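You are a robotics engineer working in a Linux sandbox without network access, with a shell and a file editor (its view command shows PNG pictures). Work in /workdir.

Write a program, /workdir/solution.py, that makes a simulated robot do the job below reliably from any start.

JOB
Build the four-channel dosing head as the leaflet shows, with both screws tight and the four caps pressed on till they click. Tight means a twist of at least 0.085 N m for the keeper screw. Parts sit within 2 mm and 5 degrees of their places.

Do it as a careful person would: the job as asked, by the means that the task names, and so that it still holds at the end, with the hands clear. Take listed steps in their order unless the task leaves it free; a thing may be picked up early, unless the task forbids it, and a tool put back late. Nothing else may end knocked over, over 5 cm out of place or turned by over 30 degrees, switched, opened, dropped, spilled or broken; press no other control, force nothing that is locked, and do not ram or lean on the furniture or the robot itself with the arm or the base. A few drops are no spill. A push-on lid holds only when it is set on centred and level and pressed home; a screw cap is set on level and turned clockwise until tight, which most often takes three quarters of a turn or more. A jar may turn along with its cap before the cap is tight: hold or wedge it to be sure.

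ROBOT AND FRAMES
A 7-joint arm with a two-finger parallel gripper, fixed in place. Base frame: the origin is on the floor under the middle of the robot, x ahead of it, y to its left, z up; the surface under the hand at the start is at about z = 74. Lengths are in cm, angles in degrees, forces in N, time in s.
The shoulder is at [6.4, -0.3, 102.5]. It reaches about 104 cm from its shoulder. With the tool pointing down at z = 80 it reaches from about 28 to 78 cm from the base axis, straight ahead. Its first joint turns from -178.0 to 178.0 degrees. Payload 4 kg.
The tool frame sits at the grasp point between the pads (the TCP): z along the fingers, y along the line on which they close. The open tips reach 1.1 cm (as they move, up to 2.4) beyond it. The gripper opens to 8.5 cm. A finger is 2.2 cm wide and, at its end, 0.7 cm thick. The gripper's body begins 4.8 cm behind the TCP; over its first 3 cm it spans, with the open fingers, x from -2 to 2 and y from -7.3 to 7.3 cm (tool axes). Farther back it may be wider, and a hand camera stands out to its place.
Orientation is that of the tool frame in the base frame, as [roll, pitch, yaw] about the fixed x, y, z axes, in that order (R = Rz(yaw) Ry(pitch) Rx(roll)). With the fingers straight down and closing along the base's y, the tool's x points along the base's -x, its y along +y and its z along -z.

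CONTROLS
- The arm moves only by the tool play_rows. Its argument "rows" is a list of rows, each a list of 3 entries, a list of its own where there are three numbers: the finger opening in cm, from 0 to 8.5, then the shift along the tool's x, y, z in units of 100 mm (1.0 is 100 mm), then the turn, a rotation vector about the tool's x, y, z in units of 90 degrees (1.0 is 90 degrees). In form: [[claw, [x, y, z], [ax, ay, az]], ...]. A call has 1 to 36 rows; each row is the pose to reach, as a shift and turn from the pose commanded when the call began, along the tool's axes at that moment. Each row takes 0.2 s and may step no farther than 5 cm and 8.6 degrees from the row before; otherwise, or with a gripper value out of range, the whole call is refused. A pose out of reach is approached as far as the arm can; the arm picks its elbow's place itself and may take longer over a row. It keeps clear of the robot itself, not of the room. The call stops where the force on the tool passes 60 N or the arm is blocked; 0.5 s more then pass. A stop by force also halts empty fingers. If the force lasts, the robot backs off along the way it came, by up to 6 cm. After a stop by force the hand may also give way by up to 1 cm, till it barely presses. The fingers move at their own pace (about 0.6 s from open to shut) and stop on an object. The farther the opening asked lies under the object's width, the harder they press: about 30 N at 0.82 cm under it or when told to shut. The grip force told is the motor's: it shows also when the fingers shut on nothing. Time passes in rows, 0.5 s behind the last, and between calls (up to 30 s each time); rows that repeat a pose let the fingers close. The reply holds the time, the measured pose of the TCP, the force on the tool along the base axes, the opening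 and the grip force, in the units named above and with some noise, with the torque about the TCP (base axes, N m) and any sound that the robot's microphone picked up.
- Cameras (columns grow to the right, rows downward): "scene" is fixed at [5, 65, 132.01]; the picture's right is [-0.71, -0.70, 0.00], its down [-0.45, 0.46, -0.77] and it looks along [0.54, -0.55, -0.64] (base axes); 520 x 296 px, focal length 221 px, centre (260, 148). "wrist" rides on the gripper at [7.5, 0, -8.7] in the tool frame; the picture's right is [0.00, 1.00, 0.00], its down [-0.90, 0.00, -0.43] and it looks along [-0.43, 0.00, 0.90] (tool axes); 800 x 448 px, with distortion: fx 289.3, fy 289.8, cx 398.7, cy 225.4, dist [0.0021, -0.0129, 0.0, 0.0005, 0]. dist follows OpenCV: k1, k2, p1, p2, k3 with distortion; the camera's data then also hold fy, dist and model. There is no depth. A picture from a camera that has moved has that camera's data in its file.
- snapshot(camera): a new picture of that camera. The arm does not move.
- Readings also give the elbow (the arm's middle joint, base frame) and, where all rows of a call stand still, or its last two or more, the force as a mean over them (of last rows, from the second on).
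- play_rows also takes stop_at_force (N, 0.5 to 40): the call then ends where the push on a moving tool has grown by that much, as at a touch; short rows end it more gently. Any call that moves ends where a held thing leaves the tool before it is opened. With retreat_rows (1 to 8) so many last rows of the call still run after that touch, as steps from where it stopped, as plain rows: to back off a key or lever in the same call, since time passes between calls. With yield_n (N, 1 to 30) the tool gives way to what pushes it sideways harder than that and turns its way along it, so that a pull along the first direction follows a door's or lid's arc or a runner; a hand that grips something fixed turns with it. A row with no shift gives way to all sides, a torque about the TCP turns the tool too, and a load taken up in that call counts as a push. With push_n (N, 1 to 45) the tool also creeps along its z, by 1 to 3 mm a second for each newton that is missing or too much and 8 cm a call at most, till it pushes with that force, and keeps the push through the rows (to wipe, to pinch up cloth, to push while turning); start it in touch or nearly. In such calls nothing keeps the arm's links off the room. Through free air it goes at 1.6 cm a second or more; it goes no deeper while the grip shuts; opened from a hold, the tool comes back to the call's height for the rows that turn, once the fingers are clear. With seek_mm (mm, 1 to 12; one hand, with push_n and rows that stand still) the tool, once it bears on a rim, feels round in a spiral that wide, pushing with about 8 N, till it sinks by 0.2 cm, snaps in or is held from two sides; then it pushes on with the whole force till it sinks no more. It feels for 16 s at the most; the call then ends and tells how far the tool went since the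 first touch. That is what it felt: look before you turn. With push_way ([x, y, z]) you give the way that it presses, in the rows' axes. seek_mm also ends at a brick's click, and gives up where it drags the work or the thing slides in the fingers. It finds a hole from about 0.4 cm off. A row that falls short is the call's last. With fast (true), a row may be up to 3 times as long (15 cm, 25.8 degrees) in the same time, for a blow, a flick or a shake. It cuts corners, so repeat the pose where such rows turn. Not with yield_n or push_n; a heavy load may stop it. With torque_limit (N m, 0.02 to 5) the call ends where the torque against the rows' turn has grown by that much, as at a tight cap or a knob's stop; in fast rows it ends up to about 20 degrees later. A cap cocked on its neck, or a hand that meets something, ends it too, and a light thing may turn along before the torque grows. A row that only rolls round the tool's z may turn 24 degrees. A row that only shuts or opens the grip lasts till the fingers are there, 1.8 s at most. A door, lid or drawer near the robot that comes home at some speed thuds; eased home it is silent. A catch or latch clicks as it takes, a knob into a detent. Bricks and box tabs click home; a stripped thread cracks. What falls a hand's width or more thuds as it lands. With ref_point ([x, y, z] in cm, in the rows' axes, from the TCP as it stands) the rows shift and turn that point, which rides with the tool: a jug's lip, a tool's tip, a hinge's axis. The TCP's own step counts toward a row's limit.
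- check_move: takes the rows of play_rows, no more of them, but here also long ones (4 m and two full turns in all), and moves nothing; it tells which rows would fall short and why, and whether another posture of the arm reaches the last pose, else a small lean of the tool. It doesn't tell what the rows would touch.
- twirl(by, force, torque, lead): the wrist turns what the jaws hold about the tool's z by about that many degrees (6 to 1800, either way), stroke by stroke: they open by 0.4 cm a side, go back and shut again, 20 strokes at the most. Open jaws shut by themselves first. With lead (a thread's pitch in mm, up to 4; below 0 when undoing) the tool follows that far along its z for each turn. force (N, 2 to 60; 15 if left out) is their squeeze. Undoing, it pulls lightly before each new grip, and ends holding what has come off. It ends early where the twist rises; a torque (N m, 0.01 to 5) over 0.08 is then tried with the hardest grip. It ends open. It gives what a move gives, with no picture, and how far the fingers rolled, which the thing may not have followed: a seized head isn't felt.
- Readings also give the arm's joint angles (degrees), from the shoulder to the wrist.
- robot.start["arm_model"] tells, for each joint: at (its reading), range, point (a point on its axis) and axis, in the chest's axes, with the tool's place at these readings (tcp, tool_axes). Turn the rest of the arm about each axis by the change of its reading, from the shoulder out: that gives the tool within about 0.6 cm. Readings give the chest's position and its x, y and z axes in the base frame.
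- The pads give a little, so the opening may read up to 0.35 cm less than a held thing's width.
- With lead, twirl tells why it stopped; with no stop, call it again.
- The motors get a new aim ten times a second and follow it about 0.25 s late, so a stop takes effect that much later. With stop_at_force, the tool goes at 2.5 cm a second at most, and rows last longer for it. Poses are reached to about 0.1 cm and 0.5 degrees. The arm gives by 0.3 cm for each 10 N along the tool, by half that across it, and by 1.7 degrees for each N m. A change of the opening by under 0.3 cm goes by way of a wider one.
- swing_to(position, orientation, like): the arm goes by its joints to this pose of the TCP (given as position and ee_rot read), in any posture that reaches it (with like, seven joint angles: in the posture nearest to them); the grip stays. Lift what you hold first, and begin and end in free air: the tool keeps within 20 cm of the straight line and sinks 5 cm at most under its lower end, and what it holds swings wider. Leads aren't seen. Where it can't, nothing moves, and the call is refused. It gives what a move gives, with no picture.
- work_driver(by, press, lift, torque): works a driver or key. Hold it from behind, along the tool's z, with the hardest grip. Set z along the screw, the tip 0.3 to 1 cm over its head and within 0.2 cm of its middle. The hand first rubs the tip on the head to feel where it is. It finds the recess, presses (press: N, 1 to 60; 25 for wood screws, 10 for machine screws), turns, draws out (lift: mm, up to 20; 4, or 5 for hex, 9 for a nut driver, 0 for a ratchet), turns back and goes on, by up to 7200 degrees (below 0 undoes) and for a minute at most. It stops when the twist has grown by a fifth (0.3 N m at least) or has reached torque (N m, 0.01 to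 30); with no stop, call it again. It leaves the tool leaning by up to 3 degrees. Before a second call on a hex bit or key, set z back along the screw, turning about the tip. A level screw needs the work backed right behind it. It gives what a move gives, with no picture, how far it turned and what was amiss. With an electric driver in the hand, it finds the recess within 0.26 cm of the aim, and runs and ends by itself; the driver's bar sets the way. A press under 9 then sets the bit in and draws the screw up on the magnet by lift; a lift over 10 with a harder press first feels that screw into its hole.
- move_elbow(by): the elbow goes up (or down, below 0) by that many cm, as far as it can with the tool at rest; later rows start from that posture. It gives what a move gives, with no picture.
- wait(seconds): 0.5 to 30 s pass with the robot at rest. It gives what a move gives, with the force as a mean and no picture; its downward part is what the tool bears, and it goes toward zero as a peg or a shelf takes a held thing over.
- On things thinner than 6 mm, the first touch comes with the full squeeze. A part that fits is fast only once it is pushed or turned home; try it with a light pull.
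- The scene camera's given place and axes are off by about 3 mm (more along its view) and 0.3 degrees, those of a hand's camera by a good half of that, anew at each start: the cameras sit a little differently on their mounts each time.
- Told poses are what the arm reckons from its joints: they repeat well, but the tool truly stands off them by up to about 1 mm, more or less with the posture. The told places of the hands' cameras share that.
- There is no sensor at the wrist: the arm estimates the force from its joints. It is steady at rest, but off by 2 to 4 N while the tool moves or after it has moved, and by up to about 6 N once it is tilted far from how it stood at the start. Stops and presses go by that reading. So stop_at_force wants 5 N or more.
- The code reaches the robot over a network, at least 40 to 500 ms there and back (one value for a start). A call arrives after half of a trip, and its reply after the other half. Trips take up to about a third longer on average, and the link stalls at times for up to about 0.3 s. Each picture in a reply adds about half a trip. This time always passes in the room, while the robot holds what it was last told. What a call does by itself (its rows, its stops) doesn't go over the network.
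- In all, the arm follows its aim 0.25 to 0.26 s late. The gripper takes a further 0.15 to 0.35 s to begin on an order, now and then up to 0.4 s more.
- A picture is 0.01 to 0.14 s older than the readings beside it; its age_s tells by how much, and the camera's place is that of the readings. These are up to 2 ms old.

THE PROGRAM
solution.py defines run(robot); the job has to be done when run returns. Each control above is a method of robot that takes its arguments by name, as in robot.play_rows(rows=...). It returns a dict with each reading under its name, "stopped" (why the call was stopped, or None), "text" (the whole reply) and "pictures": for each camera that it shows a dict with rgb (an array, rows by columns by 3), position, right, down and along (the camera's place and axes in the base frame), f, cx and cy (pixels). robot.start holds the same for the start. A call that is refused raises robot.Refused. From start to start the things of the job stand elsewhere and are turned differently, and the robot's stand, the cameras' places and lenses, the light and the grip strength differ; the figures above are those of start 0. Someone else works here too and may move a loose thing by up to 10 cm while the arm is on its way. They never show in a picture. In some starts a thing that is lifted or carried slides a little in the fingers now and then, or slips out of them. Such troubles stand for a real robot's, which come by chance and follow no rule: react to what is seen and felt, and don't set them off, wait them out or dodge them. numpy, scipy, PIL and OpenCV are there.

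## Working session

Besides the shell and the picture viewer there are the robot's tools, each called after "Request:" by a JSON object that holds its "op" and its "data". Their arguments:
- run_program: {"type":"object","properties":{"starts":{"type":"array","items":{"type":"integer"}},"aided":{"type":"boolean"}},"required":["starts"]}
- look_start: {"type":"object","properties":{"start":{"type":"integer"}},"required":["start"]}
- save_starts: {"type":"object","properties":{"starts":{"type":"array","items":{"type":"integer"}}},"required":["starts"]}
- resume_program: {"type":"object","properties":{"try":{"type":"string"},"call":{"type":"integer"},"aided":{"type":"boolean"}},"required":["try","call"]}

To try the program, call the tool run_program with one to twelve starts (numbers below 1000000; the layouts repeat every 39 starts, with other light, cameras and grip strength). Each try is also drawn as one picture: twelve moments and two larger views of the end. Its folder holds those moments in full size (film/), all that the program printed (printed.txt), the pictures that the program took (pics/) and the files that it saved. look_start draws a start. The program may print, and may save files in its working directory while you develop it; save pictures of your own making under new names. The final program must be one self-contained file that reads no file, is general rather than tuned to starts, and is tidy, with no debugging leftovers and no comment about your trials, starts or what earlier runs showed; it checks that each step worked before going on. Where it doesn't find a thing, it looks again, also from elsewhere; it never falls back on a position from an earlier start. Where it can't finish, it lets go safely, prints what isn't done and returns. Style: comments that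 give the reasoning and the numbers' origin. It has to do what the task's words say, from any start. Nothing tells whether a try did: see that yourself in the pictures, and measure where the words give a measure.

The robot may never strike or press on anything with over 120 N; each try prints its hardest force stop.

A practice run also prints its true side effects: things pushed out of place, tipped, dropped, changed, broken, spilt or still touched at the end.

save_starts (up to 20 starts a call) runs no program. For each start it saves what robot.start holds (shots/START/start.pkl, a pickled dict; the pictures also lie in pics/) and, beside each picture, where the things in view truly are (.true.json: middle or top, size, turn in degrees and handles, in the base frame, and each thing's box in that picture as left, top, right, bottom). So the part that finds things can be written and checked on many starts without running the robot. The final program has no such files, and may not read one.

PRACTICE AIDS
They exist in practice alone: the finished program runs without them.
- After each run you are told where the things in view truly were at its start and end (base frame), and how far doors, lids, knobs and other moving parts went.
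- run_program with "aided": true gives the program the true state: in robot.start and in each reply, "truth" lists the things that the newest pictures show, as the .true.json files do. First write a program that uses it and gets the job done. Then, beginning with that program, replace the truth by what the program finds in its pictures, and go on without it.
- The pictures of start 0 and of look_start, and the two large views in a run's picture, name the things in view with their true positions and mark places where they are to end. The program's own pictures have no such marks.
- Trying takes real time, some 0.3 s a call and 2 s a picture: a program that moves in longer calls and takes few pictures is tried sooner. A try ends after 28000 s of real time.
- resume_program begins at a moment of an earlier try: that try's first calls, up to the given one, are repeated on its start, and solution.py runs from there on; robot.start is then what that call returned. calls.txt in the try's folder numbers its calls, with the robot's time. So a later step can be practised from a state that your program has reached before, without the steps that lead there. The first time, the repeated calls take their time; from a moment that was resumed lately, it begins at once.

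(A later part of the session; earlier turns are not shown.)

View /workdir/v/a.png

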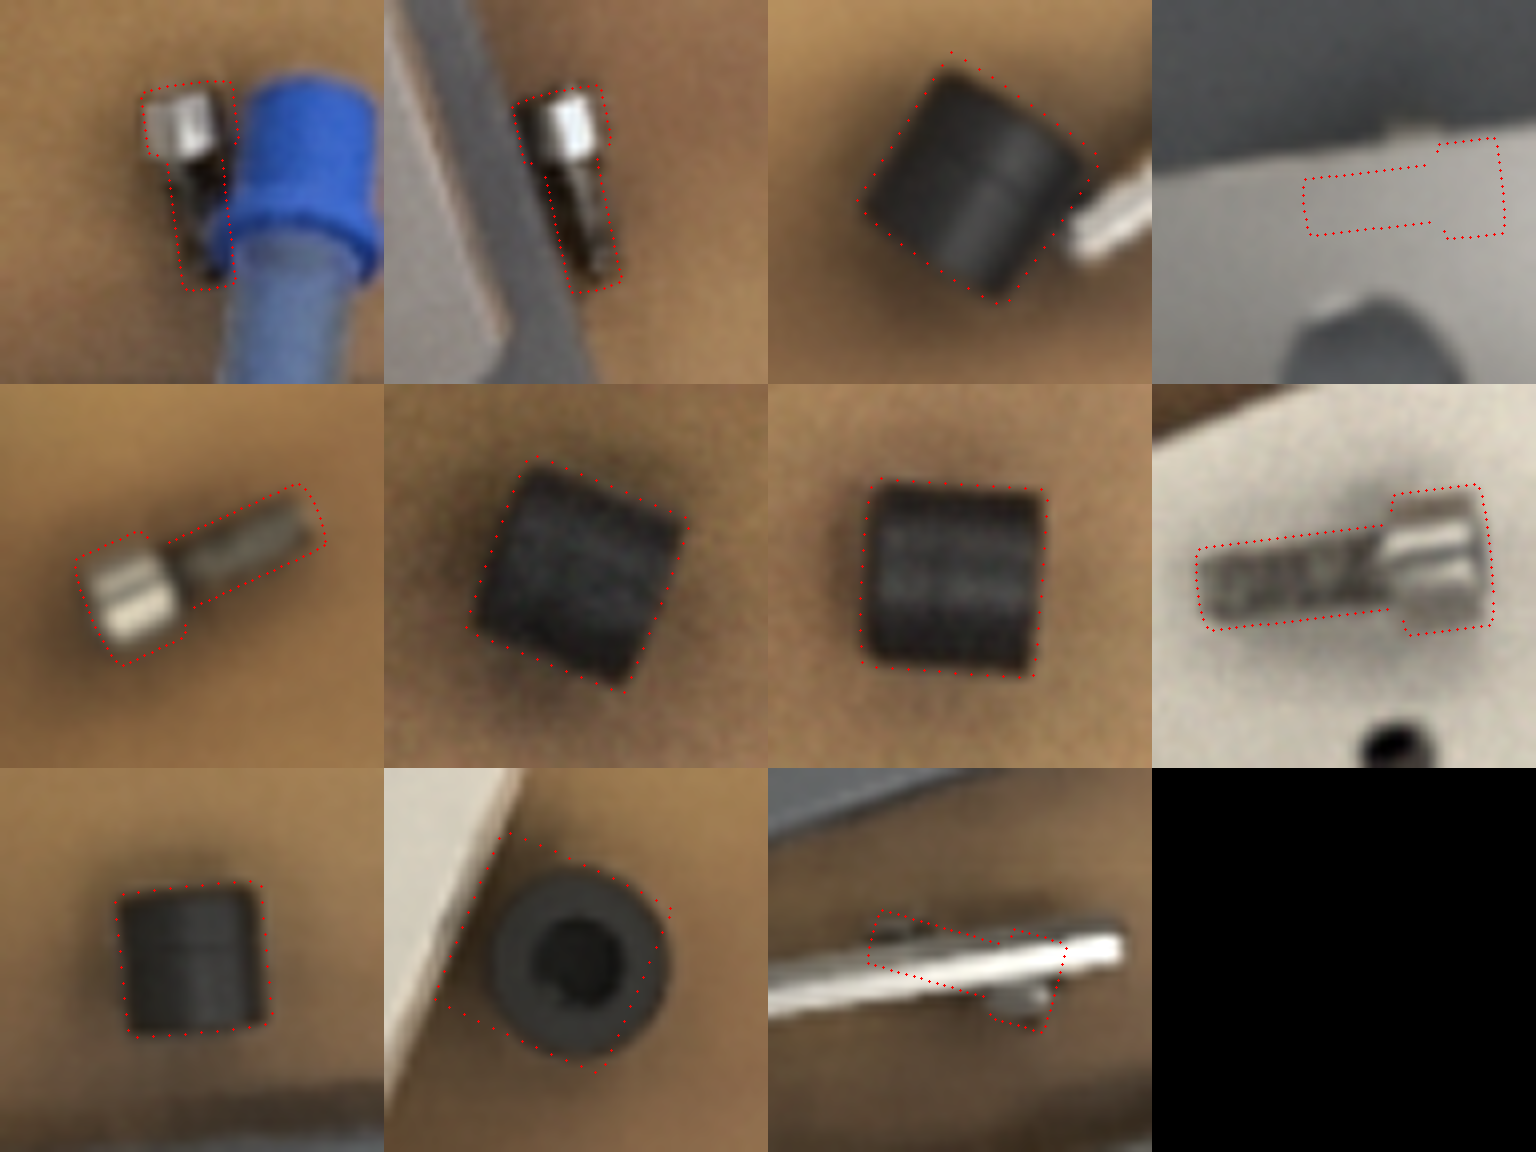

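```bash
cd /workdir; ls; ls src dev dev/src_v1; wc -l src/*.py; cat dev/mk.py; cat dev/spy.py
```

```text
dev
pics
runs
shots
solution.py
src
start0
v
dev:
arm0.py
cal.py
crop.py
e1.py
e10.py
e2.py
e3.py
e4.py
e5.py
e6.py
e7.py
e8.py
e9.py
explib.py
fs.py
last.sh
lib.py
mk.py
show.py
slides.py
spy.py
src_v1
st0.py
t1.py
t2.py
t3.py
t4.py
t5.py
t6.py
t7.py
t8.py
t9.py
x1.py

dev/src_v1:
a_geom.py
b_view.py
c_fit.py
d_hand.py
e_stand.py
f_chart.py
g_parts.py
h_job.py
i_build.py

src:
a_geom.py
b_view.py
c_fit.py
d_hand.py
e_stand.py
f_chart.py
g_parts.py
h_job.py
i_build.py
  112 src/a_geom.py
  186 src/b_view.py
  198 src/c_fit.py
  178 src/d_hand.py
   38 src/e_stand.py
  140 src/f_chart.py
  195 src/g_parts.py
  240 src/h_job.py
  161 src/i_build.py
 1448 total
import glob,sys,re
src=''.join(open(f).read() for f in sorted(glob.glob('/workdir/src/*.py')))
if 'final' in sys.argv:
    src=''.join(l for l in src.splitlines(True) if not l.rstrip().endswith('#dbg'))
else:
    src+='\n'+open('/workdir/dev/spy.py').read()+'\n'+'\n'.join(a for a in sys.argv[1:] if '=' in a)+'\n'
    for a in sys.argv[1:]:
        if a.endswith('.py'): src+=open('/workdir/dev/'+a).read()
compile(src,'s','exec'); open('/workdir/solution.py','w').write(src); print(len(src.splitlines()),'lines')
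import json, pickle
np.set_printoptions(precision=2,suppress=True,linewidth=200)
SKIP_DRIVER=False
SPY=None
class Spy:
    def __init__(s,robot):
        global SPY; SPY=s
        s.r=robot; s.start=robot.start; s.Refused=robot.Refused; s.last=robot.start; s.T=[]; s.hist=[]; s.n=0; s.calls=0
        s.f=open('log.txt','w'); s.j=open('shots.jsonl','w')
    def __getattr__(s,n):
        def f(**kw):
            r=getattr(s.r,n)(**kw); s.calls+=1
            if n=='snapshot':
                s.T=r.get('truth',[]); s.n+=1; s.hist.append(s.T)
                s.j.write(json.dumps(dict(n=s.n,call=s.calls,truth=s.T,hand={k:s.last[k] for k in ('time','position','ee_rot','finger_gap')}),default=lambda a:np.asarray(a).tolist())+'\n'); s.j.flush()
            else:
                s.last=r
                x=[l for l in r['text'].split('\n') if not l.startswith(('time','position','ee_rot','ft_force','torque:','finger_gap','grip_force','joint','elbow','chest','truth','mean force','turned','stops so far')) and 'as much as was asked' not in l and 'stops so far' not in l]
                if x: dbg('   >',n,' / '.join(x)[:300])
            return r
        return f
def dbg(*a):
    print('%4d c%-3d p%-3d'%(SPY.last['time'],SPY.calls,SPY.n),*a,file=SPY.f,flush=True)
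NAMES={'blue':'wide','yellow':'narrow'}
def truth(name,frame,look=False):
    if look and 'truth' in SPY.start: SPY.snapshot(camera='wrist')
    w=[NAMES.get(x,x) for x in name.split()]
    ts=[t for t in SPY.T if all(x in t['name'] for x in w) and 'holder' not in t['name']]
    if not ts: return
    if frame is None: return dbg('     TRUE',[(t['name'],t['centre'],t['foot_top_z'],t['yaw'],t['tilt']) for t in ts])
    mid={'barrel':-3.85,'plunger':-2.2,'screw':-1.05,'cap':-.75,'plate':-.3,'bar':-.5,'driver':-5.39}[w[-1]]
    c=frame.world([0,0,mid]); t=min(ts,key=lambda t:norm(t['centre']-c))
    R=Rotation.from_euler('xyz',SPY.last['ee_rot'],degrees=True).as_matrix(); e=spin(-heading(R[:,0]))@(np.array(t['centre'])-c)
    dbg('     TRUE-est',e,'top',t['foot_top_z'][1],'tilt',t['tilt'],'vs %.1f'%np.degrees(np.arccos(min(1,frame.R[2,2]))),'BIG'*int(norm(e)>.3))
def alltruth(name):
    w=[NAMES.get(x,x) for x in name.split()]
    dbg('     ALL',{(tuple(t['centre']),tuple(t['foot_top_z']),t['yaw'],t['tilt']) for T in SPY.hist[-8:] for t in T if all(x in t['name'] for x in w) and 'holder' not in t['name']})
```

```bash
cd /workdir; cat src/a_geom.py src/b_view.py
```

```text
import functools
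import itertools

import cv2
import numpy as np
from scipy import ndimage
from scipy.spatial.transform import Rotation

# ---------------------------------------------------------------- geometry
UP = np.array([0.0, 0.0, 1.0])
FLIP = np.diag([1.0, -1.0, -1.0])   # tool pointing down, its x along the base's x


def vec(*v):
    return np.array(v, float)


def norm(v):
    return float(np.linalg.norm(v))


def unit(v):
    return np.asarray(v, float) / norm(v)


def wrap(angle):
    return (angle + 180.0) % 360.0 - 180.0


def turn(rotvec):
    """Rotation matrix of a rotation vector in degrees."""
    return Rotation.from_rotvec(rotvec, degrees=True).as_matrix()


def rotvec(R):
    return Rotation.from_matrix(R).as_rotvec(degrees=True)


def spin(yaw):
    return turn([0.0, 0.0, yaw])


def heading(v):
    return float(np.degrees(np.arctan2(v[1], v[0])))


def flat(yaw):
    """Level unit vector with this heading."""
    return vec(np.cos(np.radians(yaw)), np.sin(np.radians(yaw)), 0.0)


def at_height(p, z):
    return vec(p[0], p[1], z)


def angle(a, b):
    return float(np.degrees(np.arctan2(norm(np.cross(a, b)), np.dot(a, b))))


def shortest_turn(a, b):
    """The smallest rotation that takes direction a to direction b."""
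    axis = np.cross(a, b)
    if norm(axis) < 1e-9:
        return np.eye(3)
    return turn(unit(axis) * angle(a, b))


def tool_down(yaw, pitch=0.0):
    """Fingers down and closing level, the camera's side toward yaw, the tips leaning that way by pitch."""
    return spin(yaw) @ FLIP @ turn([0.0, pitch, 0.0])


def lying(yaw, rise=0.0):
    """A part on its side: its top toward yaw and raised by rise, its x level."""
    return spin(yaw + 90) @ turn([90 - rise, 0.0, 0.0])


def grid(*ranges):
    return np.array(list(itertools.product(*ranges)), float)


def yaw_and_lean(R):
    """Split a tool orientation into a lean (level rotation vector) applied after a plain tool_down(yaw)."""
    lean = shortest_turn(-UP, R[:, 2])
    return heading((lean.T @ R)[:, 0]), rotvec(lean)


class Frame:
    """A rigid pose: place p, axes R."""

    def __init__(self, p, R=None):
        self.p = np.array(p, float)
        self.R = np.eye(3) if R is None else np.array(R, float)

    def __matmul__(self, other):
        return Frame(self.p + self.R @ other.p, self.R @ other.R)

    def inverse(self):
        return Frame(-self.R.T @ self.p, self.R.T)

    def world(self, local):
        return np.asarray(local, float) @ self.R.T + self.p

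    def local(self, world):
        return (np.asarray(world, float) - self.p) @ self.R

    def shifted(self, by):
        return Frame(self.p + by, self.R)

    @property
    def yaw(self):
        return heading(self.R[:, 0])


# ---------------------------------------------------------------- colours
WOOD = vec(170, 132, 90)   # pictures are balanced so that the bench shows this colour


def balanced(rgb):
    """Take out the colour cast and the exposure, going by the wooden bench."""
    red, green, blue = rgb[::4, ::4].reshape(-1, 3).T
    brown = (red > 1.1 * green) & (red < 1.6 * green) & (green > 1.15 * blue) & (green < 1.9 * blue) & (red > 60)
    if brown.sum() < 300:
        return rgb
    return rgb * (WOOD / np.median([red[brown], green[brown], blue[brown]], axis=1)).astype(np.float32)


def ramp(x, zero, one):
    return np.clip((x - zero) / (one - zero), 0, 1)


def materials(rgb):
    """How far each pixel is of each material, 0 to 1. Colour ratios hold in the shade too; wood has
    log(red / green) = 0.25 and log(green / blue) = 0.38, and the limits lie between it and the paints."""
    red, green, blue = np.moveaxis(np.log(np.maximum(rgb, 0) + 8), -1, 0)
    rg, gb, warmth = red - green, green - blue, red - blue
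    plain = ramp(warmth, 0.48, 0.28) * ramp(warmth, -0.5, -0.3) * ramp(np.abs(rg), 0.35, 0.25)
    return {"wood": ramp(warmth, 0.34, 0.44) * ramp(rg, 0.52, 0.42) * ramp(gb, 0.7, 0.6) * ramp(rgb[..., 0], 45, 65),
            "yellow": ramp(gb, 0.55, 1.0) * ramp(rg, 0.55, 0.45) * ramp(rg, -0.1, 0.0) * ramp(rgb[..., 0], 50, 70),
            "blue": ramp(warmth, -0.4, -0.9) * ramp(gb, 0.0, -0.15),
            "red": ramp(rg, 0.48, 0.62) * ramp(gb, 0.5, 0.35) * ramp(rgb[..., 0], 50, 70),
            "green": ramp(rg, -0.15, -0.35) * ramp(gb, 0.05, 0.2),
            "black": np.maximum(plain * ramp(rgb[..., 0], 125, 100), ramp(rgb.max(-1), 60, 45)),
            "steel": plain}


# Tints: measures of a colour that are high on a part and low beside it, for finding its edges.
def bright(c):
    return c[..., 2]


def dull(c):
    return -c[..., 0]


def unwooden(c):
    """Steel, grey or white against wood; a ratio, so that the edges of shadows do not show."""
    return 100 * (c[..., 2] + 15) / (np.maximum(c[..., 0], 0) + 15)


def greyness(c):
    """The bar's grey top against wood, shadow and black alike."""
    return 2 * c[..., 2] - c[..., 0]


def blueness(c):
    return c[..., 2] - c[..., 0]


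def yellowness(c):
    return c[..., 1] - 1.45 * c[..., 2]


def redness(c):
    return c[..., 0] - 1.6 * c[..., 1]


def greenness(c):
    return c[..., 1] - c[..., 0]


def unlike(c):
    """Any colour against that at the outer end of each line; hue counts more than shade, which shadows change."""
    logs = np.log(np.maximum(c, 0) + 30)
    change = logs - logs[..., -1:, :]
    shade = change.mean(-1)
    return 50 * np.tanh(np.hypot(np.linalg.norm(change - shade[..., None], axis=-1) / 0.25, shade / 0.6))


# ---------------------------------------------------------------- pictures
class View:
    """One picture with its camera; fix is the correction of the told camera pose."""

    def __init__(self, picture, fix=None):
        self.rgb = balanced(np.asarray(picture["rgb"], np.float32))
        axes = np.array([picture["right"], picture["down"], picture["along"]], float).T
        self.told = Frame(picture["position"], Rotation.from_matrix(axes).as_matrix())
        self.cam = self.told @ fix if fix else self.told
        self.focal = vec(picture["f"], picture.get("fy", picture["f"]))
        self.centre = vec(picture["cx"], picture["cy"])
        self.dist = np.array(picture.get("dist", np.zeros(5)), float)
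        self.free = np.pad(np.ones(np.array(self.rgb.shape[:2]) - 4, np.uint8), 2)   # 0 where the room is hidden

    def outside(self, solids):
        """The mask of what convex solids (corner points in the base frame) do not cover."""
        mask = np.ones_like(self.free)
        for corners in solids:
            hull = cv2.convexHull(np.rint(self.pixel(corners)).astype(np.int32))
            cv2.fillConvexPoly(mask, hull, 0)
            cv2.polylines(mask, [hull], True, 0, 2)
        return mask

    def hide(self, solids):
        self.free &= self.outside(solids)

    def changes(self, old, level, gone):
        """How far each pixel differs from an earlier picture taken from the same place, but for the solids gone."""
        rows, cols = np.indices(self.free.shape)
        uv = old.pixel(self.on_level(np.dstack([cols, rows]), level))
        now, then = (np.log(np.maximum(cv2.GaussianBlur(rgb, (0, 0), 0.7), 0) + 30) for rgb in (self.rgb, old.colour_at(uv)))
        # The pictures may lie a pixel apart, and the exposure may differ.
        then += np.median((now - then)[::8, ::8], axis=(0, 1))
        near = np.ones((3, 3), np.uint8)
        beyond = np.maximum(now - cv2.dilate(then, near), cv2.erode(then, near) - now).max(-1)
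        return ramp(beyond, 0.05, 0.13) * self.lookup(old.free & old.outside(gone), uv, cv2.INTER_NEAREST)

    def pixel(self, points, cam=None):
        q = (cam or self.cam).local(points)
        depth = np.maximum(q[..., 2], 1e-3)
        # Far outside the picture the distortion polynomial folds back; clipping keeps such points outside.
        x, y = np.clip(q[..., 0] / depth, -1.7, 1.7), np.clip(q[..., 1] / depth, -1.1, 1.1)
        k1, k2, p1, p2, k3 = self.dist
        r2 = x * x + y * y
        gain = 1 + r2 * (k1 + r2 * (k2 + r2 * k3))
        bent = np.stack([x * gain + 2 * p1 * x * y + p2 * (r2 + 2 * x * x),
                         y * gain + p1 * (r2 + 2 * y * y) + 2 * p2 * x * y], -1)
        return bent * self.focal + self.centre

    def ray(self, uv):
        K = np.array([[self.focal[0], 0, self.centre[0]], [0, self.focal[1], self.centre[1]], [0, 0, 1]])
        uv = np.asarray(uv, float)
        xy = cv2.undistortPoints(uv.reshape(-1, 1, 2), K, self.dist).reshape(-1, 2)
        return (np.c_[xy, np.ones(len(xy))] @ self.cam.R.T).reshape(uv.shape[:-1] + (3,))

    def on_level(self, uv, z):
        d = self.ray(uv)
        return self.cam.p + d * ((z - self.cam.p[2]) / d[..., 2:])

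    @staticmethod
    def lookup(image, uv, mode):
        places = uv.reshape(len(uv) if uv.ndim > 2 else 1, -1, 2).astype(np.float32)
        out = cv2.remap(image, places, None, mode, borderMode=cv2.BORDER_CONSTANT, borderValue=0)
        return out.reshape(uv.shape[:-1] + image.shape[2:])

    def colour_at(self, uv):
        return self.lookup(self.rgb, uv, cv2.INTER_CUBIC)

    def free_at(self, uv):
        return self.lookup(self.free, uv, cv2.INTER_NEAREST) > 0

    def colour(self, points):
        return self.colour_at(self.pixel(points))

    def sees(self, points):
        return self.free_at(self.pixel(points))

    def scale(self, point):
        """Pixels per cm at a point."""
        return self.focal[0] / self.cam.local(point)[2]


class Map:
    """A picture redrawn on a plane (a Frame's x-y plane), so that sizes can be given in cm."""

    def __init__(self, view, plane, half_x, half_y, res):
        self.plane, self.res, self.half = plane, res, vec(half_x, half_y)
        cols, rows = np.meshgrid(np.arange(int(2 * half_x * res) + 1), np.arange(int(2 * half_y * res) + 1))
        self.points = self.world(np.stack([cols, rows], -1))
        self.rgb = np.clip(view.colour(self.points), 0, 255)
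        self.seen = view.sees(self.points)
        self.grey = self.rgb.mean(2)

    def world(self, col_row):
        xy = np.asarray(col_row, float) / self.res - self.half
        return self.plane.world(np.concatenate([xy, np.zeros(xy.shape[:-1] + (1,))], -1))

    def ring_mean(self, image, inner, outer):
        n = int(np.ceil(outer * self.res))
        r = np.hypot(*np.mgrid[-n:n + 1, -n:n + 1]) / self.res
        kernel = ((r >= inner) & (r <= outer)).astype(np.float32)
        return cv2.filter2D(image.astype(np.float32), -1, kernel / kernel.sum())

    def peaks(self, score, least, apart, most=60):
        """Local maxima of a score image, best first, as (score, world point)."""
        top = ndimage.maximum_filter(score, size=int(2 * apart * self.res) | 1)
        rows, cols = np.nonzero((score >= top) & (score > least))
        order = np.argsort(-score[rows, cols])[:most]
        return [(float(score[rows[i], cols[i]]), self.points[rows[i], cols[i]]) for i in order]
```

```bash
cd /workdir; cat src/c_fit.py src/e_stand.py
```

```text
# ---------------------------------------------------------------- fitting outlines to pictures
class Outline:
    """Points on a part's edges, in its own frame: rows of place, outward way and the edge's own way."""

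    def __init__(self, rows):
        self.rows = np.array(rows, float).reshape(-1, 3, 3)
        self.points, self.normals, self.tangents = self.rows.transpose(1, 0, 2)

    def __add__(self, other):
        return Outline(np.r_[self.rows, other.rows])

    def only(self, keep):
        return Outline(self.rows[keep])


def rim(radius, z=0.0, x=0.0, hole=False, n=24):
    ways = [flat(a) for a in np.arange(n) * 360.0 / n]
    return Outline([[w * radius + [x, 0, z], -w if hole else w, np.cross(UP, w)] for w in ways])


def holes(xs, radius, z=0.0, n=24):
    return Outline([rim(radius, z, x, True, n).rows for x in xs])


def openings(view, frame, xs, radius, thickness):
    """The arcs of a plate's upper and lower hole rims between which a view sees through it."""
    eye, seen = frame.local(view.cam.p), Outline([])
    for x, (z, other) in itertools.product(xs, ((0, -thickness), (-thickness, 0))):
        ring = rim(radius, z, x, hole=True)
        through = ring.points + (ring.points - eye) * (other - z) / (z - eye[2])
        seen += ring.only(np.hypot(through[:, 0] - x, through[:, 1]) < radius - 0.02)
    return seen


def rectangle(length, width, z=0.0, corner=0.45, step=0.3):
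    rows = []
    for side in (-1, 1):
        for x in np.linspace(-length / 2 + corner, length / 2 - corner, int(length / step)):
            rows.append([[x, side * width / 2, z], [0, side, 0], [1, 0, 0]])
        for y in np.linspace(-width / 2 + corner, width / 2 - corner, int(2 * width / step)):
            rows.append([[side * length / 2, y, z], [side, 0, 0], [0, 1, 0]])
    return Outline(rows)


def drum(radius, low, high, x=0.0):
    """Corner points of an upright cylinder."""
    return np.r_[rim(radius, low, x, n=36).points, rim(radius, high, x, n=36).points]


def block(length, width, low, high, corner=0.0, edge=0.0):
    """Corner points of a box; its upright edges are rounded by corner, the level ones by edge."""
    points = []
    for bend in np.radians([0, 30, 60, 90] if edge else [0]):
        inset, drop = edge * (1 - np.cos(bend)), edge * (1 - np.sin(bend))
        for way in map(flat, np.arange(7.5, 360, 15.0)):
            p = np.sign(way) * [length / 2 - corner, width / 2 - corner, 0] + way * (corner - inset)
            points += [p + UP * (low + drop), p + UP * (high - drop)]
    return np.array(points)


def filled(corners, step):
    """Points all through a convex solid, about step apart."""
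    pairs = np.array(list(itertools.combinations(corners, 2)))
    points = np.concatenate([corners] + [pairs[:, 0] * f + pairs[:, 1] * (1 - f) for f in np.linspace(0, 1, 24)])
    return points[np.unique(np.floor(points / step), axis=0, return_index=True)[1]]


def distance_from(solid, points):
    """Signed distance of points from an upright drum (a solid as long as it is wide) or block."""
    middle, half = (solid.max(0) + solid.min(0)) / 2, np.ptp(solid, axis=0) / 2
    out = np.abs(points - middle) - half
    if abs(half[0] - half[1]) < 0.01:
        out = np.c_[np.hypot(*(points - middle)[:, :2].T) - half[0], out[:, 2]]
    return np.linalg.norm(np.maximum(out, 0), axis=1) + np.minimum(out.max(1), 0)


def silhouette(view, frame, solids, hidden_by=(), spacing=2.0):
    """The outer outline that convex solids (corner points in a frame) show, a point every few pixels."""
    eye = frame.local(view.cam.p)
    shown = [view.pixel(frame.world(s)).astype(np.float32) for s in list(solids) + list(hidden_by)]
    hulls = [cv2.convexHull(uv, returnPoints=False)[:, 0] for uv in shown]
    rows = []
    for i, solid in enumerate(solids):
        ring = np.r_[hulls[i], hulls[i][0]]
        run = np.r_[0, np.cumsum(np.linalg.norm(np.diff(shown[i][ring], axis=0), axis=1))]
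        marks = np.arange(spacing / 2, run[-1], max(spacing, run[-1] / 160))
        k = np.searchsorted(run, marks) - 1
        first, tangents = solid[ring[k]], solid[ring[k + 1]] - solid[ring[k]]
        points = first + tangents * ((marks - run[k]) / (run[k + 1] - run[k]))[:, None]
        tangents /= np.linalg.norm(tangents, axis=1, keepdims=True)
        normals = np.cross(tangents, points - eye)
        normals /= np.linalg.norm(normals, axis=1, keepdims=True)
        normals *= np.sign((normals * (points - solid.mean(0))).sum(1))[:, None]
        others = [shown[j][hull] for j, hull in enumerate(hulls) if j != i]
        rows += [row for row, uv in zip(zip(points, normals, tangents), view.pixel(frame.world(points)))
                 if all(cv2.pointPolygonTest(other, tuple(uv), True) < -1 for other in others)]
    return Outline(rows)


def crossings(view, frame, outline):
    """An outline's pixels, and the outward way across the edge at each."""
    points = frame.world(outline.points)
    uv = view.pixel(points)
    along = view.pixel(points + 0.01 * outline.tangents @ frame.R.T) - uv
    across = along[:, ::-1] * [1, -1] / np.maximum(np.linalg.norm(along, axis=1, keepdims=True), 1e-9)
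    return uv, across * np.sign(((view.pixel(points + 0.01 * outline.normals @ frame.R.T) - uv) * across).sum(1))[:, None]


def search(views, frames, shifts, shape):
    """Try each frame at each shift; return the pose whose outline shows most contrast."""
    best = (-np.inf, None)
    for frame in frames:
        score = np.zeros(len(shifts))
        for view in views:
            moves = (view.pixel(frame.p + shifts) - view.pixel(frame.p))[:, None, None]
            for outline, tint in shape(view, frame):
                if len(outline.rows):
                    uv, across = (a[::2, None] for a in crossings(view, frame, outline))
                    pairs = uv + across * [[-2.0], [2.0]] + moves   # two pixels within and without
                    fall = -np.diff(tint(view.colour_at(pairs)))[..., 0]
                    score += ((np.clip(fall / 35, -0.5, 1) - 0.3) * view.free_at(pairs).all(-1)).sum(1)
        best = max(best, (score.max(), frame.shifted(shifts[score.argmax()])), key=lambda found: found[0])
    return best[1]


def trace(view, frame, outline, tint, reach):
    """Find each outline point's edge within reach (cm): where tint(colour) falls fastest going outward.

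    Returns which points are in clear view, which have an edge, those edges' pixels and their outward normals."""
    uv, across = crossings(view, frame, outline)
    step = 0.35   # pixels
    n = int(reach * view.scale(frame.world(outline.points.mean(0))) / step) + 5
    line = uv[:, None] + across[:, None] * (np.arange(-n, n + 1) * step)[:, None]
    fall = -ndimage.gaussian_filter1d(tint(view.colour_at(line)), 1.5, axis=1, order=1, mode="nearest")
    fall *= ndimage.minimum_filter1d(view.free_at(line), 5, axis=1)
    best = fall[:, 4:-4].argmax(1) + 4
    before, peak, after = (fall[np.arange(len(best)), best + k] for k in (-1, 0, 1))
    shift = np.clip((before - after) / np.minimum(2 * (before - 2 * peak + after), -1e-6), -1, 1)
    # A fall of one grey level a step is a contrast of about seven levels, well over the pictures' grain.
    clear = view.free_at(line[:, n - 4:n + 5]).all(1)
    found = clear & (peak > 1.0) & (peak >= before) & (peak >= after)
    edge = uv + across * ((best - n + shift) * step)[:, None]
    return clear, found, edge[found], across[found]


def moved(frame, x):
    """A frame shifted by x[:3] (cm) and turned by x[3:6] (degrees), in its own axes."""
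    return frame @ Frame(x[:3], turn(x[3:6]))


def fit(views, frame, shape, slack, reaches=(0.4, 0.2, 0.1), mount_slack=(0,) * 6, swell=0.3):
    """Move a frame till a part's edges lie on those in the pictures.

    shape(view, frame) lists (outline, tint) pairs. slack is how far each of the frame's six freedoms is
    expected to be off (0 holds it); with mount_slack the views' cameras are corrected too.
    Returns the frame and the share of visible edge points that agree with it."""
    cams = [view.cam for view in views]
    # Blur shifts an edge toward its dark side by a part of a pixel, so each outline may swell (pixels).
    slack = np.r_[slack, mount_slack, [swell] * len(shape(views[0], frame))]
    free = np.nonzero(slack)[0]
    x = np.zeros(len(slack))
    for reach in reaches:
        now = moved(frame, x)
        sets, visible = [], 0
        for view, cam in zip(views, cams):
            for k, (outline, tint) in enumerate(shape(view, now)):
                if len(outline.rows):
                    clear, found, uv, across = trace(view, now, outline, tint, reach)
                    sets.append((view, cam, k, outline.points[found], uv, across))
                    visible += clear.sum()
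        if sum(len(s[3]) for s in sets) < 8:
            return frame, 0.0

        def misses(y):
            x[free] = y * slack[free]
            pose, mount = moved(frame, x), Frame(x[6:9], turn(x[9:12]))
            return np.concatenate([((v.pixel(pose.world(p), cam @ mount) - uv) * n).sum(1) + x[12 + k]
                                   for v, cam, k, p, uv, n in sets])

        y = x[free] / slack[free]
        for soft in (reach * views[0].scale(frame.p) / 3, 0.4):
            y = robust_solve(misses, y, max(soft, 0.4))
        agree = (np.abs(misses(y)) < 0.8).sum() / visible
        for view, cam in zip(views, cams):
            view.cam = moved(cam, x[6:12])
    return moved(frame, x), float(agree)


def robust_solve(misses, y, soft, rounds=5):
    """Gauss-Newton on pixel misses with Cauchy weights; y is in units of its expected size."""
    for _ in range(rounds):
        r = misses(y)
        J = np.array([misses(y + 1e-3 * e) - r for e in np.eye(len(y))]).T / 1e-3
        w = 1 / (1 + (r / soft) ** 2)
        y = y - np.linalg.solve(J.T @ (J * w[:, None]) + np.eye(len(y)), J.T @ (w * r) + y)
    return y


# ---------------------------------------------------------------- the stand
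# Sizes are in cm, measured on the parts. The stand's frame lies in the middle of its beam's top face, x along it.
BEAM_HEIGHT = 9.2                      # over the bench
CHANNELS = (-4.5, -1.5, 1.5, 4.5)
SCREW_HOLES = (-6.9, 6.9)
RODS = (-8.8, 8.8)
ROD_TOP = 6.4
NOMINAL_BENCH = 74.0                   # from the brief; the touch on the beam replaces it
BASE = block(21, 11, -BEAM_HEIGHT, 1.6 - BEAM_HEIGHT)
GANTRY = ([block(20, 3.6, -3, 0)] + [block(2.6, 3.6, -BEAM_HEIGHT, 0) + [x, 0, 0] for x in (-8.7, 8.7)]
          + [drum(0.4, 0, ROD_TOP, x) for x in RODS])


def spot_stand(view):
    """Find the stand in one picture by its row of four dark holes in a bright beam. Returns (score, frame) or None."""
    level = NOMINAL_BENCH + BEAM_HEIGHT
    top = Map(view, Frame(view.on_level(view.centre - [0, 55], level)), 45, 45, 7)
    inner, outer = top.ring_mean(top.grey, 0, 0.5), top.ring_mean(top.grey, 0.9, 1.35)
    spread = np.sqrt(np.maximum(top.ring_mean(top.grey ** 2, 0.9, 1.35) - outer ** 2, 0))
    darkness = (outer - inner - spread) / (outer + 10) * (top.ring_mean(top.seen, 0, 1.4) > 0.99)
    spots = [p for _, p in top.peaks(darkness, 0.12, 1.0)]
    found = []
    for a, b in itertools.combinations(spots, 2):
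        if abs(norm(a - b) - 9) < 0.35 and all(min(norm(p - a - (b - a) * f) for p in spots) < 0.3 for f in (1 / 3, 2 / 3)):
            frame = Frame((a + b) / 2, spin(heading(b - a)))
            margins = view.colour(frame.world([[x, y, 0] for x in range(-8, 9) for y in (-1.25, 1.25)]))
            found.append((np.percentile(margins.min(1), 20), frame))
    return max((f for f in found if f[0] > 60), key=lambda f: f[0], default=None)


def beam_shape(view, frame):
    return [(rectangle(20, 3.6), bright)]


def bare_beam_shape(view, frame):
    return beam_shape(view, frame) + [(holes(CHANNELS, 0.7), bright)]
```

```bash
cd /workdir; cat src/f_chart.py src/g_parts.py
```

```text
# ---------------------------------------------------------------- the survey of the bench
class Chart:
    """What many pictures agree on, in a grid of cells over the bench.

    A point of a part shows that part's material in every picture; a point in the air does so in a few at most."""
    RES = 4                                   # cells a cm
    CORNER = vec(-50, -28)                    # in the bench frame, which lies under the stand's
    SIZE = vec(100, 68)
    LEVELS = np.arange(0.25, 11.5, 0.5)       # up to the driver's handle, the highest loose thing

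    def __init__(self, views, bench, on_stand):
        """on_stand: the solids of the stand's upper part and of what is mounted on it, in the base frame."""
        self.views, self.bench = views, bench
        self.x, self.y = np.meshgrid(*[c + np.arange(s * self.RES + 1) / self.RES for c, s in zip(self.CORNER, self.SIZE)])
        self.points = bench.world(np.dstack([self.x, self.y, 0 * self.x]))
        self.past_stand = [view.free & view.outside(on_stand) for view in views]
        shares = [materials(view.rgb) for view in views]
        votes = self.vote([np.dstack(list(share.values())) for share in shares], self.LEVELS)
        self.votes = {name: votes[..., i] for i, name in enumerate(shares[0])}
        self.bare = self.votes["wood"][0] > 0.3
        self.gone = np.zeros_like(self.bare)
        self._find_obstacles()

    def vote(self, images, levels):
        """The mean of what each view's image shows at each cell of each level."""
        weight = np.full((len(levels),) + self.x.shape + (1,), 1e-3, np.float32)
        total = np.zeros(weight.shape[:-1] + images[0].shape[2:], np.float32)
        for view, image, past_stand in zip(self.views, images, self.past_stand):
            for k, z in enumerate(levels):
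                uv, rays = view.pixel(self.points + UP * z), self.points + UP * z - view.cam.p
                seen = view.lookup(past_stand if z < BEAM_HEIGHT else view.free, uv, cv2.INTER_NEAREST)
                # Steep views count most: in them one thing seldom hides another.
                steep = (seen * (rays[..., 2] ** 2 / (rays ** 2).sum(-1)) ** 2).astype(np.float32)[..., None]
                total[k] += view.lookup(image.astype(np.float32), uv, cv2.INTER_LINEAR) * steep
                weight[k] += steep
        return total / weight * (weight > 0.3)

    def _disc(self, radius):
        n = int(radius * self.RES)
        return (np.hypot(*np.mgrid[-n:n + 1, -n:n + 1]) <= radius * self.RES).astype(np.uint8)

    def _wider_than(self, mask, width):
        return cv2.morphologyEx(mask.astype(np.uint8), cv2.MORPH_OPEN, self._disc(width / 2)) > 0

    def _find_obstacles(self):
        """Give each footprint a height by its width, and reckon every point's distance from the result."""
        covered = cv2.morphologyEx((~self.bare).astype(np.uint8), cv2.MORPH_CLOSE, self._disc(0.3)) > 0
        wide = self._wider_than(covered, 4.6)
        stand = (np.abs(self.x) < 11) & (np.abs(self.y) < 6)   # it is known better than the chart can show it
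        # Only the leaflet and the floor are wider than the stand's base, or run out of the chart.
        vast = self._wider_than(np.pad(covered, 14 * self.RES, constant_values=True), 13)
        vast = vast[14 * self.RES:-14 * self.RES, 14 * self.RES:-14 * self.RES]
        vast = ndimage.binary_dilation(vast, iterations=3 * self.RES, mask=self._wider_than(covered, 2.0))
        self.open_bench = ~ndimage.binary_dilation(vast, iterations=3) & ~stand
        height = np.where(wide, 5.0, 2.2 * (covered & ~self.gone))   # holders; loose parts and their rests
        painted = sum(self.votes[name] for name in ("yellow", "blue", "green")) > 0.6
        tops = (painted * (self.LEVELS[:, None, None] + 1.0)).max(0) * ~self.gone
        height = np.maximum(height, tops) * self.open_bench
        # The leaflet leans away from the robot at 60 degrees and is 27 cm high.
        leaflet = vast & (self.y > 5)
        self.height = np.maximum(height, leaflet * np.minimum(np.cumsum(leaflet, 0) / self.RES * 1.8 + 0.5, 27))
        air = np.arange(0.25, 32, 0.5)[:, None, None] > ndimage.maximum_filter(self.height, 2)[::2, ::2]
        self.distance = (ndimage.distance_transform_edt(air, sampling=0.5) - 0.25).astype(np.float32)
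        self.elbow_room = ndimage.distance_transform_edt((self.height == 0) & self.open_bench) / self.RES

    def forget(self, points):
        """Take a part's footprint off the chart."""
        mask = np.zeros_like(self.gone)
        mask[self.cell(points)] = True
        self.gone |= ndimage.binary_dilation(mask, self._disc(0.8))
        self._find_obstacles()

    def cell(self, points):
        """Row and column under points of the base frame."""
        col, row = np.moveaxis((self.bench.local(points)[..., :2] - self.CORNER) * self.RES, -1, 0)
        return tuple(np.clip(np.rint(i), 0, n - 1).astype(int) for i, n in zip((row, col), self.x.shape))

    def clearance(self, points):
        q = (self.bench.local(points) - np.r_[self.CORNER, 0.25]) / 0.5
        return ndimage.map_coordinates(self.distance, q.T[::-1], order=1, mode="nearest")

    def _peaks(self, score, least):
        top = ndimage.maximum_filter(score, size=2 * self.RES + 1)
        rows, cols = np.nonzero((score >= top) & (score > least) & self.open_bench)
        return sorted(zip(rows, cols), key=lambda cell: -score[cell])

    def _mean(self, image, kernel):
        return cv2.filter2D(image, -1, (kernel / kernel.sum()).astype(np.float32))

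    def blobs(self, material):
        """The middles of compact painted things, at any height."""
        smooth = ndimage.gaussian_filter(self.votes[material], (0.8, 1.4, 1.4))
        found = []
        for cell in self._peaks(smooth.max(0), 0.5):
            column = smooth[(slice(None),) + cell]
            core = np.maximum(column - 0.8 * column.max(), 0)
            found.append(self.points[cell] + UP * (core @ self.LEVELS / core.sum()))
        return found

    def lumps(self, images):
        """The solid lumps that the images agree on, up to the top of the stand, as (cells' places, their votes)."""
        levels = np.arange(0.25, BEAM_HEIGHT + ROD_TOP + 1, 0.5)
        votes = ndimage.gaussian_filter(self.vote([image[..., None] for image in images], levels)[..., 0], (0.4, 0.7, 0.7))
        labels, _ = ndimage.label(votes > 0.45)
        found = []
        for number, box in enumerate(ndimage.find_objects(labels), 1):
            part = votes[box] * (labels[box] == number)
            k, row, col = np.nonzero(part > 0.8 * part.max())
            places = self.points[row + box[1].start, col + box[2].start] + UP * levels[k + box[0].start, None]
            found.append((places, part[k, row, col]))
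        return found

    def spots(self, material, z, radius):
        """Small round things that stand by themselves, as (point at height z, how much black is at their foot)."""
        votes = self.votes[material][int(z / 0.5)]
        around = self._disc(radius + 1.2).astype(int)
        core = self._disc(radius + 0.45)
        around -= np.pad(core, (len(around) - len(core)) // 2)
        score = ndimage.gaussian_filter(self._mean(votes, self._disc(radius - 0.15)) - 2 * self._mean(votes, around), 0.7)
        black = self._mean(self.votes["black"][1], self._disc(0.7))
        return [(self.points[cell] + UP * z, black[cell]) for cell in self._peaks(score, 0.3)]

    def slab(self, material, length, width, heights):
        """The best place for a box of one material with none of it round about, as (score, frame)."""
        n = int((length / 2 + 2) * self.RES)
        rows, cols = np.mgrid[-n:n + 1, -n:n + 1] / self.RES
        best = (0.0, None)
        for yaw in range(0, 180, 3):
            way = flat(yaw)
            out = np.maximum(np.abs(cols * way[0] + rows * way[1]) - length / 2, np.abs(rows * way[0] - cols * way[1]) - width / 2)
            inside, margin = out < 0, (out > 0) & (out < 1.2)
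            kernel = (inside / inside.sum() - margin / margin.sum()).astype(np.float32)
            for z in heights:
                score = cv2.filter2D(self.votes[material][int(z / 0.5)], -1, kernel) * self.open_bench
                cell = np.unravel_index(score.argmax(), score.shape)
                if score[cell] > best[0]:
                    best = (float(score[cell]), Frame(self.points[cell] + UP * z, self.bench.R @ spin(yaw)))
        return best


# ---------------------------------------------------------------- the parts
class Kind:
    """A kind of part. Its frame lies on top of its head, the piece that is gripped; z is up as it goes in.

    width    across the grip                      depth   how far down the fingertips go
    floor    how far down they may go at most     length  down to its lowest point
    rest     its height over the bench at first   seat    its height over the beam when it is home
    stroke   how far it goes in"""
    round, long = True, False
    body = ()                          # head and body are lists of convex solids
    along = 2                          # its long axis
    offsets = (0.0,)                   # places along its x where it may be gripped
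    pitches = (0, 7, 14, 20, 26, 32)   # how far the hand may lean about the fingers' closing line
    slack = (0.6, 0.6, 0.1, 0, 0, 0)   # how far a sighting may be off, as fit takes it
    shortfall = 0.55                   # it may be let go this far above its seat, which allows for a slide in the fingers
    top, touch_gap, press = 0.0, 0.0, 6   # its top's height, and the opening and force that it is pressed home with

    @property
    def solids(self):
        return list(self.head) + list(self.body)

    def points(self):
        return np.concatenate([filled(solid[::1 + len(solid) // 24], 0.4) for solid in self.solids])

    @property
    def middle(self):
        """The middle of its head."""
        return UP * self.head[0][:, 2].min() / 2

    @property
    def blob(self):
        """The middle of what shows of it in the chart."""
        return self.middle

    def shape(self, view, frame):
        """What it is measured by where it stands."""
        return [(silhouette(view, frame, self.head, self.body), self.tint)]

    def whole_shape(self, view, frame):
        """What it is measured by when it lies anyhow, on anything."""
        return self.shape(view, frame) + [(silhouette(view, frame, self.body, self.head), unlike)] * bool(self.body)

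    def attitudes(self, way):
        """The ways it may lie; way is the heading of its lump in the chart."""
        return [np.eye(3)] + [lying(yaw, rise) for yaw in range(0, 360, 8) for rise in (-40, -25, -10, 4, 18, 32, 46)]

    def upside_down(self, views, frame):
        return False

    def standing(self, chart, points):
        return [Frame(at_height(p, chart.bench.p[2] + self.rest)) for p in points]


class Barrel(Kind):
    long, shortfall = True, 1.5
    width, depth, floor, length, rest, seat, stroke = 1.44, 1.2, 1.4, 7.7, 8.1, 1.7, 6.0
    head = (drum(0.72, -1.4, 0), drum(0.9, -1.7, -1.4))   # neck and flange
    body = (drum(0.62, -6.2, -1.7), drum(0.17, -7.7, -6.2))   # the clear tube and the needle
    tip = vec(0, 0, -6.2)

    def __init__(self, colour):
        self.material, self.name = colour, colour + " barrel"
        self.tint = {"blue": blueness, "yellow": yellowness}[colour]

    def tip_shape(self, view, frame):
        return [(silhouette(view, frame, self.body[:1], self.head + self.body[1:], 1.0), unlike)]

    def sightings(self, chart):
        # A barrel's neck is centred 7 cm over the bench, a plunger's collar 6 cm.
        return self.standing(chart, [p for p in chart.blobs(self.material) if p[2] - chart.bench.p[2] > 6.5])


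class Plunger(Kind):
    long, shortfall = True, 1.5
    width, depth, floor, length, rest, seat, stroke, top = 1.48, 1.1, 1.2, 6.4, 6.8, 2.9, 5.2, 1.95
    head = (drum(0.75, -1.2, 0),)
    tip = vec(0, 0, -6.4)

    def __init__(self, colour):
        self.material, self.name = colour, colour + " plunger"
        self.tint, piston = {"blue": (blueness, 0.39), "yellow": (yellowness, 0.26)}[colour]
        self.body = (drum(piston, -6.4, -5.8), drum(piston - 0.05, -5.8, -1.2), drum(0.31, 0, self.top))

    def tip_shape(self, view, frame):
        return [(silhouette(view, frame, self.body[:1], self.head + self.body[1:], 1.0), bright)]

    def sightings(self, chart):
        return self.standing(chart, [p for p in chart.blobs(self.material) if 4.5 < p[2] - chart.bench.p[2] <= 6.5])


class Screw(Kind):
    name, material = "screw", "steel"
    width, depth, floor, length, rest, seat, stroke = 1.0, 0.75, 1.0, 2.1, 2.1, 2.0, 1.0
    head, body = (drum(0.5, -0.6, 0),), (drum(0.3, -2.1, -0.6),)
    blob = vec(0, 0, -0.7)

    def shape(self, view, frame):
        return [(rim(0.48, n=32), unwooden)]   # only the head's top: its sides mirror what is around

    def whole_shape(self, view, frame):
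        return [(silhouette(view, frame, self.solids, spacing=1.0), unlike)]

    def attitudes(self, way):
        return [np.eye(3), FLIP] + [lying(yaw, 10) for yaw in range(0, 360, 12)]

    def sightings(self, chart):
        return self.standing(chart, [p for p, black in chart.spots("steel", 1.8, 0.5) if black < 0.45])


class Cap(Kind):
    name, material, press = "cap", "black", 12
    width, depth, floor, length, rest, seat, stroke = 1.6, 1.05, 1.3, 1.5, 1.5, 5.4, 1.0
    head = (drum(0.8, -1.5, 0),)
    tint = staticmethod(dull)

    def attitudes(self, way):
        return [np.eye(3)] + [lying(yaw) for yaw in range(0, 180, 10)]

    def upside_down(self, views, frame):
        """Then its bore shows, at about 0.6 of the rim's brightness."""
        shade = [[view.colour(frame.world(rim(r).points)).mean() for r in (0.15, 0.6)] for view in views]
        return np.mean([bore / (face + 1) for bore, face in shade]) < 0.8

    def sightings(self, chart):
        return self.standing(chart, [p for p, black in chart.spots("black", 1.0, 0.8) if black > 0.5])


class Slab(Kind):
    """A long part, gripped across its middle; it may lie aslant on something."""
    round, along = False, 0
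    offsets = (0.0, -1.5, 1.5, -3.0, 3.0)

    def attitudes(self, way):
        return [spin(way + yaw) @ turn([0, pitch, 0]) @ turn([roll, 0, 0])
                for yaw in (-6, -3, 0, 3, 6) for pitch in range(-48, 49, 6) for roll in (-22, 0, 22)]

    def sightings(self, chart):
        score, frame = chart.slab(self.material, self.span, self.width, self.levels)
        if score < 0.3:
            return []
        views = [v for v in chart.views if v.sees(frame.p) and unit(v.cam.p - frame.p)[2] > 0.75]
        frame = frame.shifted(-self.middle)
        return [fit(views, frame, self.shape, np.multiply(self.slack, 2), (1.0, 0.6, 0.3))[0]] if views else []


class Plate(Slab):
    name, material, span, levels = "keeper plate", "red", 15.8, (0.3, 0.8, 1.3, 1.8)
    width, depth, floor, length, seat, stroke = 3.0, 0.58, 0.6, 0.6, 0.9, 1.4
    head = (block(15.8, 3.0, -0.6, 0, 0.4),)
    slack = (0.6, 0.6, 0.4, 5, 3, 3)
    touch_gap = 1.8   # the fingertips pass the barrels' necks

    def shape(self, view, frame):
        return [(silhouette(view, frame, self.head), redness), (openings(view, frame, CHANNELS, 0.8, 0.6), redness)]


class Bar(Slab):
    name, material, span, levels = "drive bar", "black", 20.0, (0.7, 1.7)
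    width, depth, floor, length, seat, stroke = 2.4, 0.85, 0.92, 1.0, 3.9, 3.5
    head = (block(20, 2.4, -1.0, 0, 0.3),)
    slack = (0.6, 0.6, 0.4, 0.5, 3, 3)   # its narrow top tells little of its roll
    touch_gap = 1.0   # the fingertips pass the plungers' stems

    def shape(self, view, frame):
        return [(rectangle(20, 2.4), greyness), (holes(CHANNELS, 0.4) + holes(RODS, 0.5), greyness)]

    def whole_shape(self, view, frame):
        return [(silhouette(view, frame, self.head), unlike)] + self.shape(view, frame)[1:]


class Driver(Slab):
    name, material, span, levels = "hex driver", "green", 6.0, (10.0,)
    long, along, shortfall = True, 2, 1.0
    width, depth, floor, length, stroke = 1.8, 2.2, 3.0, 10.78, 3.1
    head = (block(6, 1.8, -2.2, 0, 0.3, 0.3), drum(0.55, -3.2, -2.2))   # handle and hub
    body = (drum(0.23, -10.78, -3.2),)
    tip = vec(0, 0, -10.78)
    tint = staticmethod(greenness)
    offsets, pitches = (0.0,), (0,)
    slack = (0.6, 0.6, 0.1, 0, 0, 3)

    def tip_shape(self, view, frame):
        return [(silhouette(view, frame, self.body, self.head, 1.0), unlike)]

    def attitudes(self, way):
        return [spin(way)] + Kind.attitudes(self, way)[1:]


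BARRELS = {colour: Barrel(colour) for colour in ("blue", "yellow")}
PLUNGERS = {colour: Plunger(colour) for colour in ("blue", "yellow")}
PLATE, SCREW, DRIVER, BAR, CAP = Plate(), Screw(), Driver(), Bar(), Cap()
COLOURS = ("blue", "yellow", "yellow", "blue")   # the leaflet: wide syringes outside, narrow ones inside
```

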